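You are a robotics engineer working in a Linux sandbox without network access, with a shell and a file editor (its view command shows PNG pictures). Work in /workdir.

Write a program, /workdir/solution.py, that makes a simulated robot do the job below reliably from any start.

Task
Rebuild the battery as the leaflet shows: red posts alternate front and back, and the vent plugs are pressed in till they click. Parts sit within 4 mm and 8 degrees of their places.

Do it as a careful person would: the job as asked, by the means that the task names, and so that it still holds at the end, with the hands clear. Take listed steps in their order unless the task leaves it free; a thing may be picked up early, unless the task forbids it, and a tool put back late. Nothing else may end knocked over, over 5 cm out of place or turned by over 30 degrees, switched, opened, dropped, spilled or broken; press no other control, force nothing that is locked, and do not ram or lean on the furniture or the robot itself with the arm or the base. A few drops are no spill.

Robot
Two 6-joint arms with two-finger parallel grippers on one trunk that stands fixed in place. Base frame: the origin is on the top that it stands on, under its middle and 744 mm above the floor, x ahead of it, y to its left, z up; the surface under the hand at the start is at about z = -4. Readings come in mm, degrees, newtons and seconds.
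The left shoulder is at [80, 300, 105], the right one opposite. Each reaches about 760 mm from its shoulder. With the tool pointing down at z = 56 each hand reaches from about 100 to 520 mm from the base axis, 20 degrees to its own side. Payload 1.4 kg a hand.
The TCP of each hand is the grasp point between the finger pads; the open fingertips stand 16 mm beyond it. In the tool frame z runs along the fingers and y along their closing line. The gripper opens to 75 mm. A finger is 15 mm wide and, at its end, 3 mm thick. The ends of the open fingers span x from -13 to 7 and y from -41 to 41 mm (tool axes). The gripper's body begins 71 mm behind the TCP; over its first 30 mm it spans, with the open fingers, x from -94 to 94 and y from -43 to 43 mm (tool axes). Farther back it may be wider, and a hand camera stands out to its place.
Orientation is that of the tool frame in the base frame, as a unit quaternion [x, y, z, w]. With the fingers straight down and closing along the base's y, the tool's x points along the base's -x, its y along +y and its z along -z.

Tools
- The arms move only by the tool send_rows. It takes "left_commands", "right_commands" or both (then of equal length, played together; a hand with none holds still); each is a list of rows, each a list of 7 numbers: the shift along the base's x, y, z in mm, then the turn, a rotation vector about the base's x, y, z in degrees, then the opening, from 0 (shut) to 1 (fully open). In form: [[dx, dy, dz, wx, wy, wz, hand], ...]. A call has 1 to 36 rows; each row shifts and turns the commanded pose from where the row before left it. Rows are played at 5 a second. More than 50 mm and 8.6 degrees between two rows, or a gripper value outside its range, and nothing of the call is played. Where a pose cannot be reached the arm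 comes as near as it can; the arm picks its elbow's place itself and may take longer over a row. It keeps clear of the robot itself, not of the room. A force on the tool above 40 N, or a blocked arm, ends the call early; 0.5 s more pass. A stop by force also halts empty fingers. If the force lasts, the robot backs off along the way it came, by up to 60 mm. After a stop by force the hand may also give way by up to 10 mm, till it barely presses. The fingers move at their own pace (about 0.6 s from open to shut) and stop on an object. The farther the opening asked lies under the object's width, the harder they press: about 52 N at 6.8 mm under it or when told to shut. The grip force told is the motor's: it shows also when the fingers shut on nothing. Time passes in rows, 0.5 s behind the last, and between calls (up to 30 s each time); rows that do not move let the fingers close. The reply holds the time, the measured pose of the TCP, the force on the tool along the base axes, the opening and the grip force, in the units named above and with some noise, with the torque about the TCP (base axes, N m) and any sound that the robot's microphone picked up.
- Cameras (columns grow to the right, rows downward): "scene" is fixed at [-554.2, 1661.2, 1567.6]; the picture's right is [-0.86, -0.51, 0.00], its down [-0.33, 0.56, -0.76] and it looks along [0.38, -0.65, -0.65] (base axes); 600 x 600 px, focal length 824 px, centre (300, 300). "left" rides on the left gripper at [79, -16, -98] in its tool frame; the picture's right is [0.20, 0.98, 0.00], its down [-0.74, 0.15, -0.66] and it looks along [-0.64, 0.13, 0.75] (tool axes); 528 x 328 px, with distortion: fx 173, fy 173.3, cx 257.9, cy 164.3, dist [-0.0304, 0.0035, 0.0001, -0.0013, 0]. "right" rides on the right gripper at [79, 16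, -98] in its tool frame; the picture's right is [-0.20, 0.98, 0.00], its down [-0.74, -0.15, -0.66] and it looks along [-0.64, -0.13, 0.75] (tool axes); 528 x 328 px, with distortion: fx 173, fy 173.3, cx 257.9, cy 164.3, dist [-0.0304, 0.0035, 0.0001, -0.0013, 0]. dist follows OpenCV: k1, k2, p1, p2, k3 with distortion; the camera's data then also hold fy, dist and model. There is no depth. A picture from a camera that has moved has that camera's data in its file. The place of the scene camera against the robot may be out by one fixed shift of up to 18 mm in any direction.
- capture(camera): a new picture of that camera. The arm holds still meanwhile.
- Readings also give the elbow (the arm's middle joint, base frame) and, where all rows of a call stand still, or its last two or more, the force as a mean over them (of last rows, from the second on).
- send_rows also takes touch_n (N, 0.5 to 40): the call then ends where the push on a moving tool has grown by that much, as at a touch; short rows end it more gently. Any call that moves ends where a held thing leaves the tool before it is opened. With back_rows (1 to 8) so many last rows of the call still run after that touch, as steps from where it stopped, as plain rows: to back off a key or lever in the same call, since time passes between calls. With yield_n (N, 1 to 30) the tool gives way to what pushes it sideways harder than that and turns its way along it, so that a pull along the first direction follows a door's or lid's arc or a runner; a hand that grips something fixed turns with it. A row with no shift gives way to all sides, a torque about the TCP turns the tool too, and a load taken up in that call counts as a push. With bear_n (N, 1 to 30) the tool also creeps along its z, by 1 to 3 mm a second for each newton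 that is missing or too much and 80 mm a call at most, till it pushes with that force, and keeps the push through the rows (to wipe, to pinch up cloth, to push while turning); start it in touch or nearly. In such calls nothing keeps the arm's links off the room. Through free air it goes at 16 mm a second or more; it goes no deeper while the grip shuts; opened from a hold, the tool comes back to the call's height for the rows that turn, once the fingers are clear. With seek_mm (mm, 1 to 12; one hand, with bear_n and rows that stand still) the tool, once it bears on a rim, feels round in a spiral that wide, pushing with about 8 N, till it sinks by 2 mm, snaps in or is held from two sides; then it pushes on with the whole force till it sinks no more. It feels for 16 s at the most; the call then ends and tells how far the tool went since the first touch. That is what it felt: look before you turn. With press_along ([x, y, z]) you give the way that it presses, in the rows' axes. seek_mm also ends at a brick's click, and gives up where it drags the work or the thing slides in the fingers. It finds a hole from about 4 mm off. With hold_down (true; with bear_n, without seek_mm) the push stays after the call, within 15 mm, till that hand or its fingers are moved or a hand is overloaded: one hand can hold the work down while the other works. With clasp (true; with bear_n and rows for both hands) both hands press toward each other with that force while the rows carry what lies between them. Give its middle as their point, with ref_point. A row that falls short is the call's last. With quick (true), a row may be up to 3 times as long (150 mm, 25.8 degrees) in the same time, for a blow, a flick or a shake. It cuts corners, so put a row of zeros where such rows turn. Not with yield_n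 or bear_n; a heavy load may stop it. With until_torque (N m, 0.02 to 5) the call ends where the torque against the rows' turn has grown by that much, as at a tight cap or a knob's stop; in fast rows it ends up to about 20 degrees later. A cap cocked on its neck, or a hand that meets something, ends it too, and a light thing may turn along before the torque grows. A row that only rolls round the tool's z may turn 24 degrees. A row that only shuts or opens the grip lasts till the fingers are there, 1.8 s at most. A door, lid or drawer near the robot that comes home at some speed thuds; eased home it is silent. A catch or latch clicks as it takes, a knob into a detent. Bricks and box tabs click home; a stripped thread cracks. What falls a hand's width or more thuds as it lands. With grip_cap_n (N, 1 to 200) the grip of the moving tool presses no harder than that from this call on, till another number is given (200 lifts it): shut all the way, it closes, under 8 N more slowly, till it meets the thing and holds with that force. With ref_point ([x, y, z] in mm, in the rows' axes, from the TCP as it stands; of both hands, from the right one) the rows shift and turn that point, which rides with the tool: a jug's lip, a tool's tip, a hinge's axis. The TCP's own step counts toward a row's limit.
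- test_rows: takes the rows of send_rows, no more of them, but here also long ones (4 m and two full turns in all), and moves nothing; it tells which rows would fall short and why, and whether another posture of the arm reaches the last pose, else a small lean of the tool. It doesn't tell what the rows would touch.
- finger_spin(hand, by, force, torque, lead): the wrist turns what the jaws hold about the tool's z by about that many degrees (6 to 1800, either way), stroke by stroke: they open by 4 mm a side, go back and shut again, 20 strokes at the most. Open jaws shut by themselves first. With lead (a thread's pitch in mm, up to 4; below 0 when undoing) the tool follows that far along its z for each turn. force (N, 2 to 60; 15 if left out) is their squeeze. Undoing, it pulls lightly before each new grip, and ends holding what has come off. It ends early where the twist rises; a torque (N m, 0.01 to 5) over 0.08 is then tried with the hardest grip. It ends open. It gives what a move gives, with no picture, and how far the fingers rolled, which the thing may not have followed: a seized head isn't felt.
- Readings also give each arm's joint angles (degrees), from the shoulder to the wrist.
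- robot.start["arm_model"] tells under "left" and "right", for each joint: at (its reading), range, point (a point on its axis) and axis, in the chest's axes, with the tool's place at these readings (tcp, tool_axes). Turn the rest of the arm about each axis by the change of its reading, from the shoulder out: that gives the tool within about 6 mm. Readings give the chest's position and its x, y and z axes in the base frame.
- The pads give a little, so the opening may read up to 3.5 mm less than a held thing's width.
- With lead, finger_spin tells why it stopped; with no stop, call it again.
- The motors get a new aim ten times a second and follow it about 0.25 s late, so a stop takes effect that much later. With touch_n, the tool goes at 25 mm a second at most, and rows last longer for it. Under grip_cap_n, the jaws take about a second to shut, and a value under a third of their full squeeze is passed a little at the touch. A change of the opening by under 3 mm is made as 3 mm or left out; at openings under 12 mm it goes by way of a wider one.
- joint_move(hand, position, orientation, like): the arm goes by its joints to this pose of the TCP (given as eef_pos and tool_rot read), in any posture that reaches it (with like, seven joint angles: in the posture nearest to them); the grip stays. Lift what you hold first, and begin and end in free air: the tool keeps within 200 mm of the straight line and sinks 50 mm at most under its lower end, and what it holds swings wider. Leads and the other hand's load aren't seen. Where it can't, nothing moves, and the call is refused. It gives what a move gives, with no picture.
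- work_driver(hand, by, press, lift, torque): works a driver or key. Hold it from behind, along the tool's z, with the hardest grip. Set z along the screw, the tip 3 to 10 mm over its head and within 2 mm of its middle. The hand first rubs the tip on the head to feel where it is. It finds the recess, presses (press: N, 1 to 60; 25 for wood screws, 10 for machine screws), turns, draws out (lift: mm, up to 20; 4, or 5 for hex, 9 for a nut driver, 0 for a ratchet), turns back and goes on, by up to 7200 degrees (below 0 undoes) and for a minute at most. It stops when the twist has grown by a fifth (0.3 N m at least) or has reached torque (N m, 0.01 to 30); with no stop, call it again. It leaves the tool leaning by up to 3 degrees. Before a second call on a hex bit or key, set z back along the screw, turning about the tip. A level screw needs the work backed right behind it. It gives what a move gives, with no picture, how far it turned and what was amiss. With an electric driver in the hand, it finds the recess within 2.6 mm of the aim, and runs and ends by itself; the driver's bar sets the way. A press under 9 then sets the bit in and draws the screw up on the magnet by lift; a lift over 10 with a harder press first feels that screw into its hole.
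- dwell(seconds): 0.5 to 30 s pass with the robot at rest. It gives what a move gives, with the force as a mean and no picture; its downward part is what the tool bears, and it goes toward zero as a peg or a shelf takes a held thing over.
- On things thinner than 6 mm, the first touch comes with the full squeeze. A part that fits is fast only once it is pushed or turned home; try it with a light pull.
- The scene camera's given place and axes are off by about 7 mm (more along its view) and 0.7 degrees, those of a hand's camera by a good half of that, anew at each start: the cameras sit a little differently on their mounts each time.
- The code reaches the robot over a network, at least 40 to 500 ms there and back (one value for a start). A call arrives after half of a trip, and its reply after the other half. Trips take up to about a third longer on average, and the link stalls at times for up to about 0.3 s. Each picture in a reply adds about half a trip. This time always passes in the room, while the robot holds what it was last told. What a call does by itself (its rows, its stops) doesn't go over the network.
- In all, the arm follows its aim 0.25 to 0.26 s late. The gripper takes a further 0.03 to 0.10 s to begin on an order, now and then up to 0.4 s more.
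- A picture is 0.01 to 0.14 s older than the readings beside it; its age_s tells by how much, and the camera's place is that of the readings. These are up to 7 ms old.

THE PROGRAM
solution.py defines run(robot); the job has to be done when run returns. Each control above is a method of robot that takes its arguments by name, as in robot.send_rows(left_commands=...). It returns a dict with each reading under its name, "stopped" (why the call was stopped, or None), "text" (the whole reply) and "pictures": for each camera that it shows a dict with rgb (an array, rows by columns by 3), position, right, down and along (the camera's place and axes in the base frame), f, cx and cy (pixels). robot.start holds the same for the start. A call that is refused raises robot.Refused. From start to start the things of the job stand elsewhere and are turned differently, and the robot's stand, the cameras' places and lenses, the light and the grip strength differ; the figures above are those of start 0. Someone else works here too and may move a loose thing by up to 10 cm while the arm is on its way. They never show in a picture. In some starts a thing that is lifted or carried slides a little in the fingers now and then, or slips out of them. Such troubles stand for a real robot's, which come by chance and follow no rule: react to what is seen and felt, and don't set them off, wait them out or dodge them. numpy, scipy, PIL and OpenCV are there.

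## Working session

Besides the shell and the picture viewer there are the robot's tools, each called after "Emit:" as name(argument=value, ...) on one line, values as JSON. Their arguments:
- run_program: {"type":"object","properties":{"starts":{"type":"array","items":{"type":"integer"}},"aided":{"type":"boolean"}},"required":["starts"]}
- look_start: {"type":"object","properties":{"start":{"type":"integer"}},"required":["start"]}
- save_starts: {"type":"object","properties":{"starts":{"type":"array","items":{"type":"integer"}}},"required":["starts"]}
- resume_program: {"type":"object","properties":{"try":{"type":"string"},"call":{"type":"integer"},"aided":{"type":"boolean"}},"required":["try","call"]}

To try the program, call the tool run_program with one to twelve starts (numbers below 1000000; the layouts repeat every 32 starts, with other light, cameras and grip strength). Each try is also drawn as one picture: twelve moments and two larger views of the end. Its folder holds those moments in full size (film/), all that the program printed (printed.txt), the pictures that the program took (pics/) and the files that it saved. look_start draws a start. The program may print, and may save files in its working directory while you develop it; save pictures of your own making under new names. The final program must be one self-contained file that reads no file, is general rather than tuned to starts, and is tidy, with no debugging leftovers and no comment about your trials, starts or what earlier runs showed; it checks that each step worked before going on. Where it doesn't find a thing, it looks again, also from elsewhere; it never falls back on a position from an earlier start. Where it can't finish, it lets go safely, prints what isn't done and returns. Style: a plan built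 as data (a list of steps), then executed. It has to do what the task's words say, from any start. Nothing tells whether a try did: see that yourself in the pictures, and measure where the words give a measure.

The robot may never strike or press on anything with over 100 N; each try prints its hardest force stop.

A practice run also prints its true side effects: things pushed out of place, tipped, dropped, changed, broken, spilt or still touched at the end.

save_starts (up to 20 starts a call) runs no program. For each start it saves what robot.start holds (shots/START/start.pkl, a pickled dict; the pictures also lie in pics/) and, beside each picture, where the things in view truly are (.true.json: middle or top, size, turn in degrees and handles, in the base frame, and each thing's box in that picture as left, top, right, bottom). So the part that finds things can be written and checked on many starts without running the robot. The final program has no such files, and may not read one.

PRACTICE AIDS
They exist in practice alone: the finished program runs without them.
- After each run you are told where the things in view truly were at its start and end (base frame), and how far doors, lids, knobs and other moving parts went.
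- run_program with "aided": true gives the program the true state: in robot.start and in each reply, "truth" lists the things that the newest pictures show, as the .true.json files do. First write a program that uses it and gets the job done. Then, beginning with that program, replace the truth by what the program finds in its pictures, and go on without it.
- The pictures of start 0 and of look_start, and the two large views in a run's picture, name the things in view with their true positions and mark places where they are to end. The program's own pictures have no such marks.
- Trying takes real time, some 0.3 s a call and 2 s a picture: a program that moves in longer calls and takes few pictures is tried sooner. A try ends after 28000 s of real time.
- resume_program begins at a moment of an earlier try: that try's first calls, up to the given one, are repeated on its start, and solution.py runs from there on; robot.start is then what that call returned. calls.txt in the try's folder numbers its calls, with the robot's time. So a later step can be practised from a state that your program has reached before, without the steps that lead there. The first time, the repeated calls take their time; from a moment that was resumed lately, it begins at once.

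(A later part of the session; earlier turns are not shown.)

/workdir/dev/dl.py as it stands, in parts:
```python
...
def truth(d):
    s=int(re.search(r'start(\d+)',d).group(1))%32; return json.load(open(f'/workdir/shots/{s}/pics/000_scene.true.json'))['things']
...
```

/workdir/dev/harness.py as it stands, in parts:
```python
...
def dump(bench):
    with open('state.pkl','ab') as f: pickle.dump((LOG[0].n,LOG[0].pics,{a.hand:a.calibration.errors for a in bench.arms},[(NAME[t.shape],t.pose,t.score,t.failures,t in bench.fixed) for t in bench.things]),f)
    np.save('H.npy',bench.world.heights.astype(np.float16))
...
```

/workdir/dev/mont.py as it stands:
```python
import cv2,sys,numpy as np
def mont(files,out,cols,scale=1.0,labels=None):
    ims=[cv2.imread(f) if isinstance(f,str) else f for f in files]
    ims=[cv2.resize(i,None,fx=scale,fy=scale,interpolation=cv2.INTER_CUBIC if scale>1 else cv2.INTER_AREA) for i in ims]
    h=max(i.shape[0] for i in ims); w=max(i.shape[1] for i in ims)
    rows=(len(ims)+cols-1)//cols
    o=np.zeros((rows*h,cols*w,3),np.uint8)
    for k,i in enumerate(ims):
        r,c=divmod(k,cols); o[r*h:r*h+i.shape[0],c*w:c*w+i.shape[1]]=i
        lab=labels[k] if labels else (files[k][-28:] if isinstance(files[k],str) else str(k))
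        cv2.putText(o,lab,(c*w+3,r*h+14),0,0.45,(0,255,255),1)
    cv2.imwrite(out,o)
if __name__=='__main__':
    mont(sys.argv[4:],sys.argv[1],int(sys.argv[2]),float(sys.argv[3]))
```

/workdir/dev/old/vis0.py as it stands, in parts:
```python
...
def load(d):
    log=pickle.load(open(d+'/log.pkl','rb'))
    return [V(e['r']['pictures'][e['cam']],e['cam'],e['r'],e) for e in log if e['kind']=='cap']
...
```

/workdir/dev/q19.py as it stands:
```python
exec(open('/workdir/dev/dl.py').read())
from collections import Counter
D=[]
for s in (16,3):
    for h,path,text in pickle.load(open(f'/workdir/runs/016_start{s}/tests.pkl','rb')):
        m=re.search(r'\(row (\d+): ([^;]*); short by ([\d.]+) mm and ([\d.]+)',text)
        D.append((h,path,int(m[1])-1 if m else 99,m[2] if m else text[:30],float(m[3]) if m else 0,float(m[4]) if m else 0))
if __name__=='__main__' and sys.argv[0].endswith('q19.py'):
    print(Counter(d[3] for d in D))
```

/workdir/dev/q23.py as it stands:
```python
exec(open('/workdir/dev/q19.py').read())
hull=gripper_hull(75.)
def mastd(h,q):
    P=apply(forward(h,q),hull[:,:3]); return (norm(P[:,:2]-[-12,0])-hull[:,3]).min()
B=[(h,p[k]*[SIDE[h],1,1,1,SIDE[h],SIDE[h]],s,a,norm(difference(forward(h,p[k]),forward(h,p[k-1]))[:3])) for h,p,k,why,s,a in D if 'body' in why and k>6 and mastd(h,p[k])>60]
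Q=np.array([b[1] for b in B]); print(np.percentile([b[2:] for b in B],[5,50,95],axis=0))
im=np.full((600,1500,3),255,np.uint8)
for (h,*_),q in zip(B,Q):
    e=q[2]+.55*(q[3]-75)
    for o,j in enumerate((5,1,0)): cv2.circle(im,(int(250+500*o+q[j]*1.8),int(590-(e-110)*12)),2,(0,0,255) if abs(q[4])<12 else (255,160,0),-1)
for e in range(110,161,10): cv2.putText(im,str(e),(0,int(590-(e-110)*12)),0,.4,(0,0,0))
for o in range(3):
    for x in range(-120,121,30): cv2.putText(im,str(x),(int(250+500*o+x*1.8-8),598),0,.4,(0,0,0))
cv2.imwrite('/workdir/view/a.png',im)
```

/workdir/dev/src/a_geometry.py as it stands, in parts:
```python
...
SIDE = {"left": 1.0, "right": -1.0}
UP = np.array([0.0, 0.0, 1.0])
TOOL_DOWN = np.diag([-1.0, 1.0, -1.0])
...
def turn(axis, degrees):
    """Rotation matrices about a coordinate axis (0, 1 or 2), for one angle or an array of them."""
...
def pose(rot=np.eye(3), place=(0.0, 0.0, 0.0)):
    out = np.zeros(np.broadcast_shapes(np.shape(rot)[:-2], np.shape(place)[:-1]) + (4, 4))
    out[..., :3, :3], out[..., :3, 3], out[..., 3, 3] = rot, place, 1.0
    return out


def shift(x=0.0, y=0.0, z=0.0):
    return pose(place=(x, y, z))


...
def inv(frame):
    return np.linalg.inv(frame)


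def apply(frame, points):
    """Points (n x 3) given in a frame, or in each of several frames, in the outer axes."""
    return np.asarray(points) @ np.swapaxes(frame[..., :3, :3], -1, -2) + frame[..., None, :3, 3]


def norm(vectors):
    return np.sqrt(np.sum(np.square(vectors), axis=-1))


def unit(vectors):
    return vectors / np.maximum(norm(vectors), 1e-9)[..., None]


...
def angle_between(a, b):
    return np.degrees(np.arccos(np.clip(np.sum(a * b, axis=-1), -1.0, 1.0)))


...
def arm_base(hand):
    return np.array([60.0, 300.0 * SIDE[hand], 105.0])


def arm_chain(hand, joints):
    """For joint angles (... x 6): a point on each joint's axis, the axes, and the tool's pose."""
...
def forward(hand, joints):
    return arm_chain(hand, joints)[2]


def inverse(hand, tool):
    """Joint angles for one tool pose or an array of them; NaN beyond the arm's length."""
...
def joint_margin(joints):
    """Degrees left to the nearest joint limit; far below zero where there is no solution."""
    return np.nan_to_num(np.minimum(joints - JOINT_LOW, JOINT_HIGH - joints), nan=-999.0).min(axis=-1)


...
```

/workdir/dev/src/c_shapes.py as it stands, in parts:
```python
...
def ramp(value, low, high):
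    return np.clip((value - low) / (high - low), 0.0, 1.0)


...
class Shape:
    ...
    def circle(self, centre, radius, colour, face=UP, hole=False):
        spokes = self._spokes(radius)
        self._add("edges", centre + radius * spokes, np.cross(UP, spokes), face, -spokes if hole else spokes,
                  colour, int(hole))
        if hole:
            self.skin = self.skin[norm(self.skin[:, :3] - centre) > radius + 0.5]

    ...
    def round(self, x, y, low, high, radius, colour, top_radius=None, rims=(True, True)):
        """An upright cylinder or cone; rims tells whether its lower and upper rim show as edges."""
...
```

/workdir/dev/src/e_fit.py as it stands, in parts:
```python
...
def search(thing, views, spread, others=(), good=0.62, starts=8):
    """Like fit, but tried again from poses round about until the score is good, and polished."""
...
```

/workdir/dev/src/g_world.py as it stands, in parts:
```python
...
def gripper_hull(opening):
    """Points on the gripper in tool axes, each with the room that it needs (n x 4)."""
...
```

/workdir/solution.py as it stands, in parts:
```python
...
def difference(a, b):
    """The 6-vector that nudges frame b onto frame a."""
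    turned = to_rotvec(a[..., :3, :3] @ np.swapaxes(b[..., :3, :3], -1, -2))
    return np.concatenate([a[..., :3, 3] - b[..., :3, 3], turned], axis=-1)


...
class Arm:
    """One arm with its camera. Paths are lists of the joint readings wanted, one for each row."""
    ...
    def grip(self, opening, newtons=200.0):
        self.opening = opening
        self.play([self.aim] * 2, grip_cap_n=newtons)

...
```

View /workdir/view/a.png

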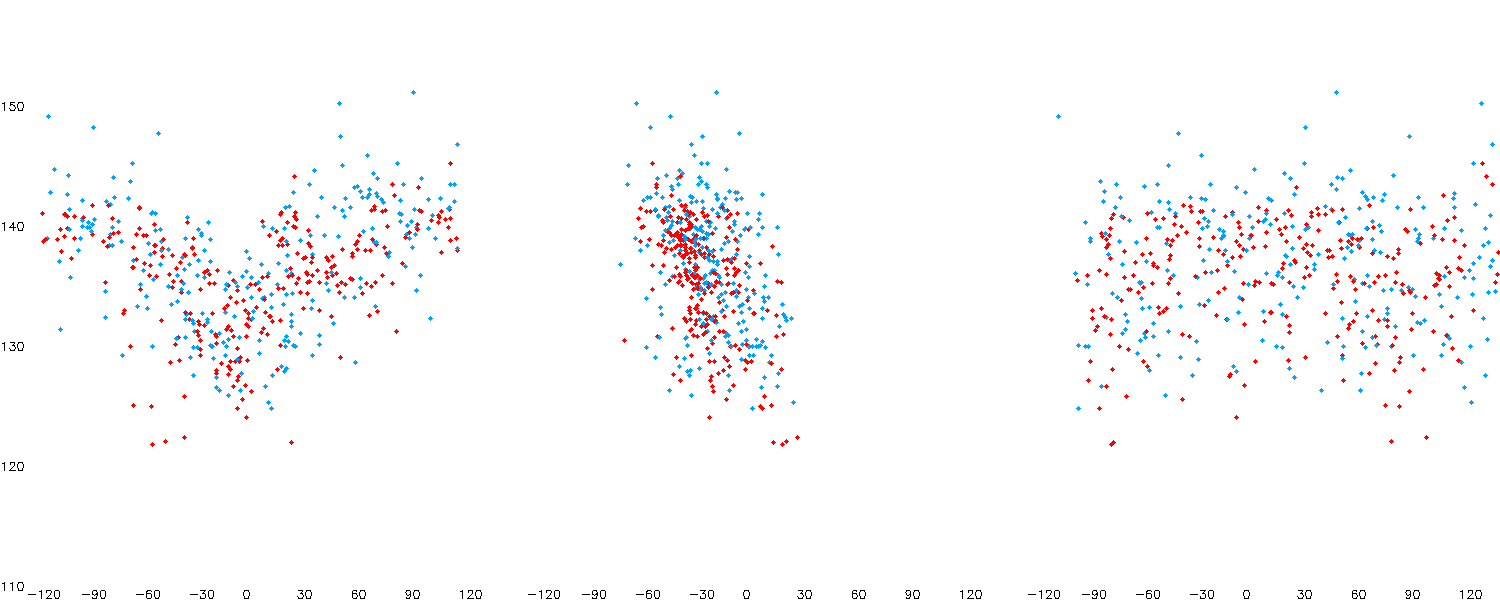

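```bash
cd /workdir/dev; cat > q21.py <<'E'
exec(open('/workdir/dev/q19.py').read())
from scipy.optimize import least_squares
hull=gripper_hull(75.)
def mastd(h,q):
    P=apply(forward(h,q),hull[:,:3]); return (norm(P[:,:2]-[-12,0])-hull[:,3]).min()
Q=[];Y=[];K=[];Q2=[]
for h,p,k,why,s,a in D:
    m=np.array([SIDE[h],1,1,1,SIDE[h],SIDE[h]])**int(sys.argv[1])
    if 'body' in why and k>6 and mastd(h,p[k])>60: Q.append(p[k]*m);Y.append(-s/5);K.append(1)
    elif k==99: Q.append(p[-1]*m);Y.append(-1);K.append(0)
Q=np.array(Q);Y=np.array(Y);K=np.array(K); n=len(Q); QQ=np.vstack([Q,Q-[0,0,1,0,0,0]])
pts,ax,T=arm_chain('left',QQ); T=shift(-60,-300,0)@T; pts=pts-[60,300,0]; U=pose(turn(2,QQ[:,0])@turn(1,QQ[:,1]),pts[:,1]); L=inv(U)@T
t0=np.array([[-44,25,-80,35],[-44,-25,-80,35],[70,-30,-110,30],[70,20,-110,30],[-44,0,-150,40],[0,40,0,15],[0,-40,0,15]]); nt=len(t0)
def f(x,hard=False):
    t=x[:4*nt].reshape(nt,4); b=x[4*nt:]
    P=apply(T,t[:,:3]); l=apply(L,t[:,:3])
    d=np.stack([norm(P-UP*np.minimum(P[...,2:],b[0]))-b[1], norm(l-np.clip(l,[0,-b[2],0],[0,b[2],0]))-b[3], norm(l-np.clip(l,[0,-b[4],0],[0,b[4],264]))-b[5]],-1)-t[:,3,None]
    d=d.reshape(len(QQ),-1)
    return d[:n] if hard else d.min(1)
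def res(x):
    d=f(x); slope=np.clip((d[n:]-d[:n]),.3,5); e=(d[:n]/slope-Y)
    return np.append(np.where(K==1,e,np.minimum(e,0)),0.03*(x-x0))
rng=np.random.default_rng(0); best=None
for it in range(5):
    x0=np.append(t0+rng.normal(size=(nt,4))*6,[60,40,20,45,20,35])
    r=least_squares(res,x0,loss='soft_l1',f_scale=1,max_nfev=50)
    if best is None or r.cost<best.cost: best=r
x=best.x; print(best.cost,x[:4*nt].reshape(nt,4).round(0).tolist(),x[4*nt:].round(0)); e=res(x)[:n]; print(np.percentile(e[K==1],[0,1,5,25,50,75,95,99,100]),np.sort(e[K==0])[:10])
print(np.bincount(f(x,True)[K==1].argmin(1),minlength=nt*3).reshape(nt,3).T)
E
python q21.py 0 & python q21.py 1 > o1; wait; cat o1
```

```text
1044.7755754198017 [[-31.0, 5.0, -74.0, 59.0], [-31.0, -6.0, -75.0, 57.0], [46.0, 1.0, -129.0, 35.0], [29.0, 6.0, -118.0, 29.0], [-47.0, -2.0, -138.0, 58.0], [-2.0, 34.0, -21.0, 4.0], [-12.0, -25.0, -27.0, 18.0]] [60. 52. 39. 47.  0. 60.]
[-9.93 -7.64 -4.41 -1.31  0.08  2.13  6.57 12.07 17.78] [-17.06  -9.37  -8.72  -7.97  -7.59  -7.01  -6.7   -6.15  -5.38  -4.74]
[[  0   0   0   0   0   0   0]
 [  7   8  10   0   0   1   1]
 [119 124 195   0   5  23  33]]
581.2756321702066 [[-55.0, 12.0, -70.0, 56.0], [-37.0, -6.0, -76.0, 70.0], [72.0, -22.0, -116.0, 22.0], [14.0, 10.0, -144.0, 25.0], [-38.0, -4.0, -139.0, 32.0], [-8.0, 41.0, -34.0, 22.0], [-1.0, -34.0, -19.0, 16.0]] [37. 88. 34. 28. -1. 46.]
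[-9.79 -6.42 -2.98 -0.76  0.04  1.27  4.62  6.72  9.42] [-4.63 -4.23 -4.22 -3.63 -3.52 -3.38 -2.94 -2.92 -2.62 -2.11]
[[ 16  31   6   0   0  82  62]
 [  0   1  11   0   0   3   1]
 [ 33  43 158   2   0  57  20]]
```

```bash
cd /workdir/dev; cat > q24.py <<'E'
exec(open('/workdir/dev/q23.py').read())
from scipy.optimize import linprog
Qb=Q-np.outer([max(b[2]-3,0)/5 for b in B],[0,0,1,0,0,0])
F=lambda q:np.stack([1+0*q[...,0],q[...,3],ramp(abs(q[...,5]),20,80),np.maximum(q[...,1]+10,0)],-1)
A=F(Qb); n=len(A)
r=linprog(np.r_[np.zeros(4),np.full(n,.02),np.full(n,.98)],A_eq=np.hstack([A,np.eye(n),-np.eye(n)]),b_eq=Qb[:,2],bounds=[(None,None)]*4+[(0,None)]*2*n); w=r.x[:4]; print(w,np.percentile(Qb[:,2]-A@w,[0,1,5,50,95]))
for z in (8,40,65,130):
  for roll in (0,80):
    out=[]
    for tilt in (-20,0,15,30,45,60):
        rr=np.arange(30,300.,2); q=inverse('left',pose(turn(1,tilt)@turn(2,roll)@TOOL_DOWN,np.column_stack([60+rr,300+0*rr,z+0*rr])))
        ok=(joint_margin(q)>1.5)&(F(q)@w-q[:,2]>1.5); out.append((tilt,rr[ok].min(),rr[ok].max()) if ok.any() else None)
    print(z,roll,[o and '%d:%d-%d'%o for o in out])
for s in range(32):
    for t in truth('start%d'%s):
        d=min(norm(np.subtract(t['centre'][:2],arm_base(h)[:2])) for h in SIDE)
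        if t['name'] in SHAPES and d<150: print(s,t['name'],t['centre'],t['tilt'],int(d))
E
python q24.py
```

```text
[[ 4.    0.    8.89]
 [ 8.5   1.   10.81]
 [14.    2.   13.4 ]]
[151.7   -0.29   2.29  -0.37] [-1.34 -0.28  0.53  6.22 14.73]
8 0 ['-20:236-298', '0:196-298', '15:178-298', '30:168-292', '45:162-206', None]
8 80 ['-20:262-298', '0:214-298', '15:192-298', '30:176-298', '45:168-200', None]
40 0 ['-20:222-298', '0:166-298', '15:158-298', '30:154-256', '45:154-166', None]
40 80 ['-20:248-298', '0:190-298', '15:166-298', '30:158-260', None, None]
65 0 ['-20:206-298', '0:152-298', '15:134-298', '30:140-216', None, None]
65 80 ['-20:234-298', '0:174-298', '15:142-298', '30:140-202', None, None]
130 0 ['-20:132-298', '0:92-298', None, None, None, None]
130 80 ['-20:166-298', '0:116-298', None, None, None, None]
2 lead plate pack [185.0, 228.0, 51.0] 8 144
2 lead link [144.0, -279.0, -4.0] 0 86
2 lead link [172.0, -372.0, -4.0] 0 133
3 lead plate pack [184.0, 313.0, 15.0] 90 124
5 lead link [192.0, -242.0, -2.0] 0 144
6 lead link [152.0, -264.0, -4.0] 0 98
7 lead link [126.0, -251.0, 3.0] 0 82
7 lead link [141.0, -402.0, 3.0] 0 130
8 lead link [161.0, -340.0, 4.0] 0 108
8 lead link [160.0, -190.0, 4.0] 0 148
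10 lead plate pack [174.0, 387.0, 48.0] 0 143
10 lead link [159.0, 194.0, -1.0] 0 145
12 lead plate pack [190.0, 311.0, 54.0] 0 130
14 lead plate pack [-8.0, 173.0, 48.0] 0 144
16 lead link [137.0, -350.0, 0.0] 0 91
18 lead link [176.0, 302.0, 0.0] 0 116
18 lead link [71.0, 171.0, 0.0] 0 129
19 lead link [120.0, 235.0, 0.0] 0 88
19 lead link [194.0, 238.0, 0.0] 0 147
20 lead link [145.0, 261.0, -3.0] 0 93
21 lead link [197.0, -278.0, 8.0] 0 138
21 lead link [153.0, -362.0, 2.0] 0 111
22 lead link [58.0, -172.0, 3.0] 0 128
24 lead plate pack [150.0, -207.0, 51.0] 0 129
25 lead link [117.0, -388.0, -3.0] 0 104
26 lead plate pack [175.0, -206.0, 48.0] 0 148
31 lead link [108.0, -177.0, -4.0] 0 132
```

```bash
cd /workdir/dev; cat > x4.py <<'E'
LIMIT=3000
def run(robot):
    h='left' if 'start16' in os.getcwd() else 'right'
    a=Arm(robot,h); out=[]; t0=time.time(); a.grip(25.)
    for pitch in (88,82,74,66,58,48,36):
      for lean in (0,12,-12,24,-24,36,-36,48,-48,60,-60):
        for roll in (0,15,-15,30,-30,45,-45,65,-65,90,-90,115,-115):
            sh,el=np.meshgrid(np.arange(-60,75,.1),np.linspace(112,172,32))
            Q=np.stack([0*sh,sh,el,0*sh+pitch,0*sh+lean*SIDE[h],0*sh+roll*SIDE[h]],-1)
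            p0=forward(h,Q[:,600])[:,:3,3]-[80,0,105]; z=105+p0[:,2:]*np.cos(np.radians(sh))-p0[:,:1]*np.sin(np.radians(sh))
            ok=np.logical_and.accumulate(z.min(1)<16); q=Q[np.arange(32),np.argmax(z<16,1)][ok]
            if len(q)<3: continue
            path=np.vstack([np.linspace(a.aim,q[0],5)[1:],q]); cm=forward(h,path)
            st=difference(cm,np.concatenate([[a.command],cm[:-1]]))
            try: r=robot.test_rows(**{h+'_commands':np.column_stack([st,np.ones(len(st))/3]).tolist()})
            except robot.Refused as e: r={'text':'REFUSED '+str(e)}
            out.append((h,path,r['text']))
    pickle.dump(out,open('tests.pkl','wb'))
E
cat src/*.py harness.py x4.py > ../solution.py
```

```text
(no output)
```

Emit:
run_program(starts=[16], aided=true)

```text
start 16: the program ran to its end; ended at 193 s after 1002 calls; force stops 0; side effects: none; picture: runs/017_start16/film.png
truly, at the start (base frame, mm): lead plate pack middle [415.0, 195.0, 49.0], turned 6.0 degrees; lead plate pack middle [141.0, 158.0, 49.0], turned -174.0 degrees; lead plate pack middle [292.0, 130.0, 57.0], turned -37.0 degrees; lead plate pack middle [382.0, -113.0, 49.0], turned 38.0 degrees; lead plate pack middle [118.0, -131.0, 49.0], turned 20.0 degrees; lead plate pack middle [469.0, 239.0, 49.0], turned 175.0 degrees; battery lid middle [434.0, -348.0, 20.0], turned -83.0 degrees; lead link middle [351.0, -4.0, 0.0], turned -30.0 degrees; lead link middle [450.0, -186.0, 0.0], turned 15.0 degrees; lead link middle [231.0, -260.0, 6.0], turned -6.0 degrees; lead link middle [169.0, -33.0, 0.0], turned -83.0 degrees; lead link middle [137.0, -350.0, 0.0], turned -167.0 degrees; vent plug middle [329.0, -261.0, 13.0], turned 97.0 degrees;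 vent plug middle [334.0, -300.0, 13.0], turned 97.0 degrees; vent plug middle [339.0, -340.0, 13.0], turned 97.0 degrees; vent plug middle [343.0, -380.0, 13.0], turned 97.0 degrees
truly, at the end (base frame, mm): lead plate pack middle [415.0, 195.0, 49.0], turned 6.0 degrees; lead plate pack middle [141.0, 158.0, 49.0], turned -174.0 degrees; lead plate pack middle [292.0, 130.0, 57.0], turned -37.0 degrees; lead plate pack middle [382.0, -113.0, 49.0], turned 38.0 degrees; lead plate pack middle [118.0, -131.0, 49.0], turned 20.0 degrees; lead plate pack middle [469.0, 239.0, 49.0], turned 175.0 degrees; battery lid middle [434.0, -348.0, 20.0], turned -83.0 degrees; lead link middle [351.0, -4.0, 0.0], turned -30.0 degrees; lead link middle [450.0, -186.0, 0.0], turned 15.0 degrees; lead link middle [231.0, -260.0, 6.0], turned -6.0 degrees; lead link middle [169.0, -33.0, 0.0], turned -83.0 degrees; lead link middle [137.0, -350.0, 0.0], turned -167.0 degrees; vent plug middle [329.0, -261.0, 13.0], turned 97.0 degrees; vent plug middle [334.0, -300.0, 13.0], turned 97.0 degrees; vent plug middle [339.0, -340.0, 13.0], turned 97.0 degrees; vent plug middle [343.0, -380.0, 13.0], turned 97.0 degrees
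```

```bash
cd /workdir/dev; cat > q25.py <<'E'
exec(open('/workdir/dev/dl.py').read())
R={}
for h,path,text in pickle.load(open(f'/workdir/runs/017_start16/tests.pkl','rb')):
    m=re.search(r'\(row (\d+): ([^;]*); short by ([\d.]+) mm and ([\d.]+)',text)
    k=int(m[1])-2 if m else len(path)-1; q=path[k]; T=forward(h,q); tip=apply(T,[[0,0,12]])[0]
    R[tuple(path[-1,3:].round().astype(int))]=(norm(tip[:2]-[60,300]),angle_between(T[:3,2],-UP),q[2],q[1],bool(m))
if sys.argv[0].endswith('q25.py'):
  rolls=sorted({k[2] for k in R}); print('       ',' '.join('%7d'%r for r in rolls))
  for p in (88,74,58,36):
    for l in (-60,-48,-36,-24,0,24,36,48,60): print('%3d %3d'%(p,l),' '.join('%3d/%2d%s'%(*R[p,l,r][:2],' ' if R[p,l,r][4] else '*') if (p,l,r) in R else '       ' for r in rolls))
E
python q25.py
```

```text
           -115     -90     -65     -45     -30     -15       0      15      30      45      65      90     115
 88 -60 138/99* 152/91  159/92  161/96* 167/98* 182/96* 187/98* 193/99* 199/100* 199/102* 200/103* 197/102  199/97 
 88 -48 118/87  114/92* 120/94* 128/97* 141/95* 150/97* 161/97* 167/99* 174/100* 180/100* 175/106* 174/105* 172/99 
 88 -36  92/78   87/84   91/89   98/93* 101/99* 118/95* 129/95* 134/100* 141/102* 147/102* 149/105* 150/103* 143/101*
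 88 -24  47/81*  56/81*  58/88*  61/95*  74/93*  79/98*  90/99* 103/96* 108/100* 114/101* 116/106* 118/103* 112/98*
 88   0  50/81*  64/81*  61/88*  67/85   51/94*  37/101*  54/91*  37/101*  51/94*  67/85   61/88*  64/81*  50/81*
 88  24 112/98* 118/103* 116/106* 114/101* 108/100* 103/96*  90/99*  79/98*  74/93*  61/95*  58/88*  56/81*  47/81*
 88  36 143/101* 150/103* 149/105* 147/102* 141/102* 134/100* 129/95* 118/95* 101/99*  98/93*  91/89   87/84   92/78 
 88  48 172/99  174/105* 175/106* 180/100* 174/100* 167/99* 161/97* 150/97* 141/95* 128/97* 120/94* 114/92* 118/87 
 88  60 199/97  197/102  200/103* 199/102* 199/100* 193/99* 187/98* 182/96* 167/98* 161/96* 152/96  136/102* 138/99*
 74 -60 145/77  153/76  162/78  172/79  166/84  157/95* 166/95* 171/97* 182/94* 182/98* 190/95  203/88  197/86 
 74 -48 117/63  112/70  125/71  144/70  143/75  131/90* 140/92* 151/90* 157/93* 163/93* 166/96* 182/83  178/78 
 74 -36  95/45   82/55   90/62  107/63  115/66  108/77  115/80* 118/91* 132/84* 138/85* 142/89* 153/76  146/72 
 74 -24  85/32   65/41   56/55   59/63*  78/61   90/62   84/72*  95/73*  99/78* 106/80* 119/72  126/64  142/51 
 74   0 100/29   67/39   56/53*  50/58*  45/61*  49/59   44/61*  23/72*  45/61*  50/58*  56/53*  67/39  100/29 
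 74  24 135/52  126/64  119/72  106/80*  99/78*  95/73*  84/72*  78/68*  64/68*  59/63*  56/55   65/41   85/32 
 74  36 146/72  153/76  142/89* 138/85* 132/84* 118/91* 115/80* 117/71   94/78*  86/74*  90/62   82/55   98/46 
 74  48 172/82  175/86  166/96* 163/93* 157/93* 151/90* 140/92* 148/78  143/75  127/77  117/75  112/70  117/63 
 74  60 197/86  203/88  190/95  182/98* 182/94* 171/97* 166/95* 178/84  174/81  165/81  154/80  139/82* 145/77 
 58 -60 158/60  149/62  173/65  186/66  183/68  169/73  159/83* 167/84* 170/88* 175/89* 183/86  204/76  209/72 
 58 -48 153/48  142/48  141/50  170/52  173/54  165/57  140/68* 147/71* 150/78* 162/73  164/76* 181/65  194/59 
 58 -36 149/37  137/38  121/36  149/39  160/40  158/42  123/48  123/53  133/55  138/57  143/57  156/49  170/43 
 58 -24 145/25  131/27  116/24  126/25  141/27  155/28  124/30   97/27  105/32  116/32  125/27  141/26  160/26 
 58   0 148/ 3  131/11  115/ 9  102/ 2  121/10  138/11  136/12  101/ 8   94/ 2  102/ 2  115/ 5  131/11  146/ 6 
 58  24 164/27  142/27  125/27  113/31  105/32  144/31  156/29  138/28  113/26  104/24  116/24  131/27  145/27 
 58  36 170/43  156/49  143/57  138/57  133/55  151/47  160/44  158/42  144/40  115/37  122/36  136/37  149/37 
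 58  48 188/60  181/65  164/76* 162/73  150/78* 154/67  176/58  173/56  166/54  142/53  128/48  142/48  153/48 
 58  60 203/73  198/78  183/86  175/89* 170/88* 167/84* 187/72  191/69  183/68  171/67  144/67  147/61  158/60 
 36 -60 196/61  188/61  179/62  191/60  196/60  199/60  192/61  167/65  176/66  182/67  182/69  191/66  209/63 
 36 -48 198/52  190/54  181/55  181/49  200/48  202/48  189/48  162/48  163/48  167/48  175/49  181/48  192/48 
 36 -36 198/46* 191/47  177/47  168/47  198/37  207/37  193/36  170/37  168/44  170/41  176/39  185/37  194/37 
 36 -24 200/39  187/40  171/40  175/42  191/30  205/27  197/27  173/30  165/40  173/40  179/37  187/34  196/32 
 36   0 199/32  188/33  172/33  174/34  177/25  204/17  203/17  181/22  170/35  160/33  172/33  188/33  199/32 
 36  24 196/32  187/34  179/37  173/40  177/28  199/26  204/27  187/29  171/43  161/40  171/40  187/40  200/39 
 36  36 194/37  185/37  176/39  170/41  174/36  194/36  199/36  188/37  164/47  168/47  177/47  191/47  198/46*
 36  48 195/48  181/48  171/48  166/48  163/48  191/48  201/48  196/48  172/49  174/55  181/55  190/54  198/52 
 36  60 209/63  191/66  182/69  177/68  176/66  194/62  198/61  199/60  185/60  171/61  179/62  188/61  196/61 
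```

```bash
cd /workdir/dev; cat > q26.py <<'E'
exec(open('/workdir/dev/dl.py').read())
from collections import Counter
X=pickle.load(open(f'/workdir/runs/017_start16/tests.pkl','rb'))
for k,v in Counter(re.sub(r'[\d.]+(, )?','',t) for h,p,t in X).most_common(8): print(v,k[:250])
for h,p,t in X:
    if tuple(p[-1,3:].round()) in ((74,0,0),(58,0,30),(58,0,0),(88,0,0),(66,0,0),(74,0,90)): print(p[[4,-1]].round().tolist(),len(p),t[:260])
E
python q26.py
```

```text
314 every row is in reach
231 left hand would fall short: row  (row : the arm would meet the robot's body; short by  mm and  degrees; no clear posture reaches the last pose from here)
193 left hand would fall short: row  (row : the arm would meet the robot's body; short by  mm and  degrees; no clear posture reaches the last pose from here; it does with the tool turned by [--] degrees about the base axes)
158 left hand would fall short: row  (row : the arm would meet the robot's body; short by  mm and  degrees; no clear posture reaches the last pose from here; it does with the tool turned by [-] degrees about the base axes)
100 left hand would fall short: row  (row : the arm would meet the robot's body; short by  mm and  degrees; no clear posture reaches the last pose from here; it does with the tool turned by [] degrees about the base axes)
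5 left hand would fall short: row  (row : the arm would meet the robot's body; short by  mm and  degrees; no clear posture reaches the last pose from here; it does with the tool turned by [---] degrees about the base axes)
[[0.0, 52.0, 112.0, 88.0, 0.0, 0.0], [0.0, 65.0, 118.0, 88.0, 0.0, 0.0]] 8 every row is in reach
[[0.0, 28.0, 112.0, 74.0, 0.0, 0.0], [0.0, 36.0, 131.0, 74.0, 0.0, 0.0]] 15 every row is in reach
[[0.0, 21.0, 112.0, 74.0, 0.0, 90.0], [-0.0, -60.0, 172.0, 74.0, 0.0, 90.0]] 36 left hand would fall short: row 23, 24, 25, 26, 27, 28, 29, 30, 31, 32, 33, 34, 35, 36 (row 23: the arm would meet the robot's body; short by 8.0 mm and 0.0 degrees; no clear posture reaches the last pose from here)
[[0.0, 21.0, 112.0, 66.0, 0.0, 0.0], [0.0, 9.0, 145.0, 66.0, 0.0, 0.0]] 22 left hand would fall short: row 17, 18, 19, 20, 21, 22 (row 17: the arm would meet the robot's body; short by 11.0 mm and 1.0 degrees; no clear posture reaches the last pose from here)
[[0.0, 17.0, 112.0, 58.0, 0.0, 0.0], [-0.0, -60.0, 172.0, 58.0, 0.0, 0.0]] 36 left hand would fall short: row 18, 19, 20, 21, 22, 23, 24, 25, 26, 27, 28, 29, 30, 31, 32, 33, 34, 35, 36 (row 18: the arm would meet the robot's body; short by 8.0 mm and 0.0 degrees; no clear posture reaches the last pose from here)
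[[0.0, 17.0, 112.0, 58.0, 0.0, 30.0], [-0.0, -60.0, 172.0, 58.0, 0.0, 30.0]] 36 left hand would fall short: row 27, 28, 29, 30, 31, 32, 33, 34, 35, 36 (row 27: the arm would meet the robot's body; short by 1.0 mm and 4.0 degrees; no clear posture reaches the last pose from here)
```

```bash
cd /workdir/dev; cat > q27.py <<'E'
exec(open('/workdir/dev/q25.py').read())
rolls=sorted({k[2] for k in R}); print('       ',' '.join('%5d'%r for r in rolls))
for p in (74,66,58,48,36):
    for l in (-48,-24,-12,0,12,24,48): print('%3d %3d'%(p,l),' '.join(' %3d%s'%(R[p,l,r][2],' ' if R[p,l,r][4] else '*') if (p,l,r) in R else '       ' for r in rolls))
E
python q27.py
```

```text
         -115   -90   -65   -45   -30   -15     0    15    30    45    65    90   115
 74 -48  148   142   135   129   129   133*  133*  133*  135*  137*  141*  141   144 
 74 -24  148   144   139   135*  131   129   131*  131*  133*  135*  137   141   141 
 74 -12  144   144   139   135*  133*  131   131*  133*  133*  133   137   142   141 
 74   0  142   144   139*  135*  133*  131   131*  133*  133*  135*  139*  144   142 
 74  12  141   142   137   133   133*  133*  129   133*  133*  135*  139   144   146 
 74  24  142   141   137   135*  133*  131*  131*  131*  133*  135*  139   144   148 
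 74  48  146   142   141*  137*  135*  133*  133*  129   129   133   137   142   148 
 66 -48  160   152   141   133   131   135   139*  139*  141*  142*  144   144   148 
 66 -24  154   152   146   139   133   131   141*  141*  141*  141   144   150   146 
 66 -12  150   152   146   144   135   131   135   142*  142   144   148   152   146 
 66   0  148   152   150   144   139   133   133   142   144   144   146   152   148 
 66  12  146   150   148   144   142   133   131   137   146   146   146   150   152 
 66  24  146   148   146*  142*  141*  137   131   133   141   148   148   150   154 
 66  48  148   144   144   142*  141*  139*  133   131   133   139   144   154   160 
 58 -48  162   162   148   137   135   137   144*  144*  146*  146   150*  150   150 
 58 -24  158   158   154   142   137   133   141   154   152   152   158   158   154 
 58 -12  156   158   154   148   137   133   137   152   152   152   156   158   154 
 58   0  154   158   156   152   141   135   135   144   152   152   154   158   156 
 58  12  152   156   158   154   148   135   133   139   148   152   152   156   158 
 58  24  152   156   158   154   152   137   133   137   144   154   154   158   160 
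 58  48  152   150   150*  146   146*  142   135   135   137   144   160   162   162 
 48 -48  166   166   166   144   141   139   146   154   154*  154   156   158   156 
 48 -24  166   164   164   156   141   139   142   154   166   166   166   166   166 
 48 -12  166   164   164   160   142   139   139   150   164   164   166   166   166 
 48   0  166   164   164   162   146   139   139   146   162   164   164   164   166 
 48  12  166   166   166   164   148   139   137   142   158   162   164   164   166 
 48  24  166   166   166   166   156   141   139   141   152   160   164   164   166 
 48  48  158   158   158   154   154*  144   141   139   146   158   166   166   166 
 36 -48  170   170   170   158   148   146   150   166   170   166   166   170   170 
 36 -24  170   170   170   166   150   144   146   156   170   170   170   170   170 
 36 -12  170   170   170   162   152   144   146   154   166   170   170   170   170 
 36   0  170   170   170   164   156   144   144   152   164   170   170   170   170 
 36  12  170   170   170   166   156   146   144   150   162   170   170   170   170 
 36  24  170   170   170   170   156   146   144   150   166   170   170   170   170 
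 36  48  168   170   170   168   166   150   146   148   160   170   170   170   170 
```

```bash
cd /workdir/dev; cat > q21.py <<'E'
exec(open('/workdir/dev/q19.py').read())
from scipy.optimize import least_squares
D=[d+(75.,) for d in D]
for h,path,text in pickle.load(open(f'/workdir/runs/017_start16/tests.pkl','rb')):
    m=re.search(r'\(row (\d+): ([^;]*); short by ([\d.]+) mm and ([\d.]+)',text)
    D.append((h,path,int(m[1])-1 if m else 99,m[2] if m else text[:30],float(m[3]) if m else 0,float(m[4]) if m else 0,25.))
hulls={o:gripper_hull(o) for o in (25.,75.)}
def other(h,q,o):
    hull=hulls[o]; P=apply(forward(h,q),hull[:,:3]); l=P-arm_base(h)*[1,1,0]
    return min((norm(P[:,:2]-[-12,0])-hull[:,3]).min()-60,(norm(l-np.clip(l,[-48,-114,-99],[48,114,20]))-hull[:,3]).min()-8,(norm(l-np.clip(l,0,[0,0,60]))-hull[:,3]).min()-45)
Q=[];Y=[];K=[];O=[]
for h,p,k,why,s,a,o in D:
    m=np.array([SIDE[h],1,1,1,SIDE[h],SIDE[h]])
    if 'body' in why and k>4:
        if other(h,p[k],o)>0 : Q.append(p[k]*m);Y.append(-max(s,4)/5);K.append(1);O.append(o)
        Q.append(p[k-1]*m);Y.append(-1);K.append(0);O.append(o)
    elif k==99: Q.append(p[-1]*m);Y.append(-1);K.append(0);O.append(o)
Q=np.array(Q);Y=np.array(Y);K=np.array(K); O=np.array(O); n=len(Q); QQ=np.vstack([Q,Q-[0,0,1,0,0,0]])
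pts,ax,T=arm_chain('left',QQ); U=pose(turn(2,QQ[:,0])@turn(1,QQ[:,1]),pts[:,1]); L=inv(U)@T
t0=np.array([[-44,25,-80,25],[-44,-25,-80,25],[80,-15,-110,30],[0,0,-100,20],[-44,0,-130,35],[0,10,-30,10],[0,-10,-30,10]]); nt=len(t0); mv=np.array([0,0,0,0,0,.5,-.5])
def f(x,hard=False):
    t=x[:4*nt].reshape(nt,4); b=x[4*nt:]
    l=apply(L,t[:,:3])+(np.tile(O,2)[:,None]*mv)[...,None]*L[:,None,:3,1]
    d=np.stack([norm(l-np.clip(l,[0,-b[0],0],[0,b[0],0]))-b[1], norm(l-np.clip(l,[0,-b[2],0],[0,b[2],264]))-b[3]],-1)-t[:,3,None]
    d=d.reshape(len(QQ),-1)
    return d[:n] if hard else d.min(1)
def res(x):
    d=f(x); slope=np.clip((d[n:]-d[:n]),1.5,5); e=(d[:n]/slope-Y)
    return np.append(np.where(K==1,e,np.minimum(e,0)),0.05*(x-x0))
rng=np.random.default_rng(int(sys.argv[1])); best=None
for it in range(3):
    x0=np.append(t0+rng.normal(size=(nt,4))*4,[20,30,10,25])
    r=least_squares(res,x0,loss='cauchy',f_scale=1.5,max_nfev=50)
    if best is None or r.cost<best.cost: best=r
x=best.x; print(best.cost,x[:4*nt].reshape(nt,4).round(0).tolist(),x[4*nt:].round(0)); e=res(x)[:n]
for o in (25,75): print(o,np.percentile(e[(K==1)&(O==o)],[0,1,5,25,50,75,95,99,100]),np.sort(e[(K==0)&(O==o)])[:10])
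print(np.bincount(f(x,True)[K==1].argmin(1),minlength=nt*2).reshape(nt,2).T)
w=np.argsort(-e)[:8]; print(np.column_stack([Q[w],e[w],O[w]]).round())
E
python q21.py 0 & python q21.py 1 > o1; wait; head -5 o1
```

```text
633.6022835333457 [[-37.0, 2.0, -83.0, 30.0], [-74.0, -2.0, -68.0, 37.0], [85.0, -22.0, -112.0, 10.0], [-6.0, -4.0, -87.0, 24.0], [-42.0, 0.0, -151.0, 23.0], [-22.0, -13.0, -57.0, 40.0], [-21.0, 12.0, -60.0, 40.0]] [-3. 53.  8. 45.]
25 [-4.15 -3.29 -1.61 -0.68  0.23  1.03  2.21  3.77  6.15] [-2.04 -1.82 -1.58 -1.56 -1.5  -1.46 -1.37 -1.12 -1.05 -0.9 ]
75 [-3.65 -2.73 -1.91 -0.59  0.49  2.32  7.02 10.94 14.88] [-3.07 -2.46 -2.06 -2.03 -1.82 -1.74 -1.7  -1.64 -1.51 -1.5 ]
[[  8  49  74   6  99 162 126]
 [  0   0 189   0   0   0   0]]
[[ -76.   13.  121.   77.  -10.   23.   15.   75.]
 [  75.   12.  123.   80.   -4.  -65.   13.   75.]
 [ -69.    8.  127.   74.  -12.  -36.   13.   75.]
 [  56.  -48.  158.   41.   16.   41.   12.   75.]
 [ -83.  -27.  156.   53.   52.  -66.   11.   75.]
 [ -80.   20.  133.   75.   18.  -81.   11.   75.]
 [ 116.   -3.  134.   67.  -12.  -39.   10.   75.]
 [ -69.   -2.  129.   79.  -26. -105.    9.   75.]]
631.206384216012 [[-77.0, 11.0, -55.0, 23.0], [-75.0, -2.0, -73.0, 33.0], [85.0, -22.0, -113.0, 8.0], [-20.0, 1.0, -78.0, 31.0], [-42.0, -0.0, -151.0, 21.0], [-21.0, -12.0, -56.0, 36.0], [-17.0, 11.0, -58.0, 35.0]] [-3. 55.  7. 47.]
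25 [-3.19 -2.85 -1.51 -0.65  0.23  0.99  2.19  3.72  5.67] [-1.88 -1.87 -1.54 -1.39 -1.17 -1.13 -1.05 -0.82 -0.74 -0.73]
75 [-4.23 -2.71 -1.95 -0.54  0.53  2.34  6.93 12.61 14.76] [-3.6  -2.45 -2.11 -2.1  -1.87 -1.75 -1.74 -1.57 -1.54 -1.51]
[[ 13  45  73  28  99 163 104]
 [  0   0 188   0   0   0   0]]
```

```bash
cd /workdir/dev; cat > q28.py <<'E'
exec(open('/workdir/dev/q19.py').read())
def fold(h,q,o):
    pts,ax,T=arm_chain(h,q); b=np.array([[-75,0,-70,36],[85,-22*SIDE[h],-112,10],[-42,0,-151,23],[-20,0,-80,31],[-19,o/2-12,-57,37],[-19,12-o/2,-57,37]])
    P=apply(T,b[:,:3])-pts[1]; u=unit(pts[2]-pts[1]); return (norm(P-np.maximum(P@u,0)[:,None]*u)-b[:,3]).min()-53
hull=gripper_hull(75.)
im=np.full((800,1400,3),255,np.uint8); out=[]
for h,p,k,why,s,a in D:
    bad='body' in why; q=p[k] if bad else p[-1]; f=fold(h,q,75.); T=forward(h,q); P=apply(T,hull[:,:3]); md=(norm(P[:,:2]-[-12,0])-hull[:,3]).min()
    l=(P-arm_base(h)*[1,1,0])*[1,SIDE[h],1]; dp=(norm(l-np.clip(l,[-48,-114,-99],[48,114,20]))-hull[:,3]*(hull[:,3]>10)); dc=norm(l-np.clip(l,0,[0,0,60]))-hull[:,3]*(hull[:,3]>10)
    if bad and (f<8 or md<15): continue
    j=np.argmin(dp); c=(0,0,255) if bad else (0,170,0)
    if dp[j]<25 or bad:
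        cv2.circle(im,(int(350-l[j,0]*1.5),int(400-l[j,1]*1.3)),3,c,-1); cv2.circle(im,(int(1050+l[j,1]*1.3),int(700-l[j,2]*3)),3,c,-1)
    if bad: out.append((dp[j],dc.min(),md,f,s,a,*l[j],*q))
cv2.rectangle(im,(350-72,400-148),(350+72,400+148),0); cv2.rectangle(im,(1050-148,640),(1050+148,700),0)
cv2.imwrite('/workdir/view/a.png',im); out=np.array(sorted(out)); print(len(out)); print(out[::3].round().astype(int))
E
python q28.py
```

```text
148
[[   0   85  372   41    7    1   52  123   33  -81   16  142   57   37  -23]
 [   0   86  166   33   14    1   45 -108   16   15   -6  157   44   50  -34]
 [   0   89  373   17   13    3    3   97   14   96   18  127   77   10   15]
 [   0   95   75   26   13    1   25 -109   10  -88  -16  143   58   -1  -70]
 [   0   98  393   32   14    2    7  109   18  108   -4  137   63  -15   39]
 [   2   82  349   39    4    0   45  106   22   79   -1  143   52  -26   20]
 [   5   91  104   19    6    1   47  -82   25   48   -9  138   66   -3  -71]
 [   5   93  392   38    6    1   45   82   25   91   12  132   71  -25  -71]
 [   6  110  397   42    4    1   15  111   26  118   11  132   69  -17   59]
 [   7   84  390   27   13    2   40   77   27  -51    7  131   77  -23 -100]
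 [   9  102  388   41    5    0   25  122   24  110  -12  144   52  -24   39]
 [  10   97  391   25   10    0    3  122   26  105  -31  150   51    1   74]
 [  12  101  323   19   12    2   -9  113   32 -116   -3  134   67   12   39]
 [  13  104  342   16    5    1   51  115   32   79   -8  133   70    7   17]
 [  13   82  164   13    6    1   30 -113   33  -20  -14  151   58  -38   51]
 [  14   95  333   22   10    1   -3  118   33  123  -16  140   64  -30   12]
 [  14   91  377   16    6    0  -33  105   34   88  -28  143   61   20   62]
 [  16   88  119   10   12    0   12 -111   36   80  -39  146   58    5   45]
 [  16   17  244    8   12    1   43  -55   63  -27  -31  150   68   54   66]
 [  19   80  116    9    9    1   57  -66   37   77   -8  138   75    1   99]
 [  20   76  135   12   10    1   55 -133   17   80   -8  139   75   -6  107]
 [  22  101  109   29    8    1   31  -98   42  -72  -11  134   69  -10  -66]
 [  23   99  143   28    6    1   33 -100   43   79   -7  144   65  -40   55]
 [  25   93  115    9    9    1   41  -95   45   54  -29  141   66    2  -65]
 [  26   57  215   18    5    1   79 -109   49   51    0  144   68  -22   90]
 [  27   90  357   10   11    1  -47   80   47 -119  -17  135   76   17  100]
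 [  28   93  112   36   12    3    9 -142   54  -80   20  133   75   18  -81]
 [  31   98  368   10    7    1   -6  107   51  124  -26  140   67  -13   61]
 [  32   73  155   13   11    2    4 -119   52   26   -2  143   70   29  -68]
 [  34   66  361   14    4    1   51   49   54  -68   10  131   79   11  -38]
 [  35  108  390   27    6    1   13  111   55  102  -15  133   73    3   82]
 [  36  102  302   25    5    1   -9  110   56  137   -8  135   75  -37  -80]
 [  37   91  287    9    4    0   36   90   57   46  -29  138   69    5   19]
 [  41  101  398   34    3    1   18  105   61 -107    0  129   77   18  -35]
 [  46   88   85    9    6    0   13 -114   66   58  -35  139   76   -2 -115]
 [  59   75  129   13   12    1   67 -152   61  -91  -22  141   74   20  -90]
 [  63   80  350   11   12    0  -63  130   80  -74  -59  149   64  -19   93]
 [  70  150   18  113    9    1  -47 -185   86   96   11  119   55  -42  -35]
 [  73   86  365    8    4    0   82   67   84  -72  -44  144   69   16  -88]
 [  77   91  326   12   11    1   20  120   97  131  -33  137   81  -17   99]
 [  80   84  358   15    8    1   65  167   78  -94  -27  139   75   22 -103]
 [  85   80  319   12    4    0   65   17  103  -12  -29  129   83   -2   36]
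 [  96  168   56  137    6    0  -22 -184  121   71   -2  131   32   18  -38]
 [ 103   84  312   14    7    0   62   18  122   24  -33  140   72  -17  115]
 [ 125  180   39   95    7    1   36 -179  157   82    7  111   55    4   -2]
 [ 167  243   27  149    7    1   23 -263   96   85   10   96   71    0  -37]
 [ 176  278   23  199    4    0   51 -270  102  -89    1  120   36    9  -71]
 [ 194  301   29  207    5    0   63 -292   96   89   -1  124   26   -5   85]
 [ 210  306   16  199    5    1   65 -292  131   82   14   96   64   14  -87]
 [ 256  317   18  139  105   26 -100 -303  185 -123    5   85   70   24  -45]]
```

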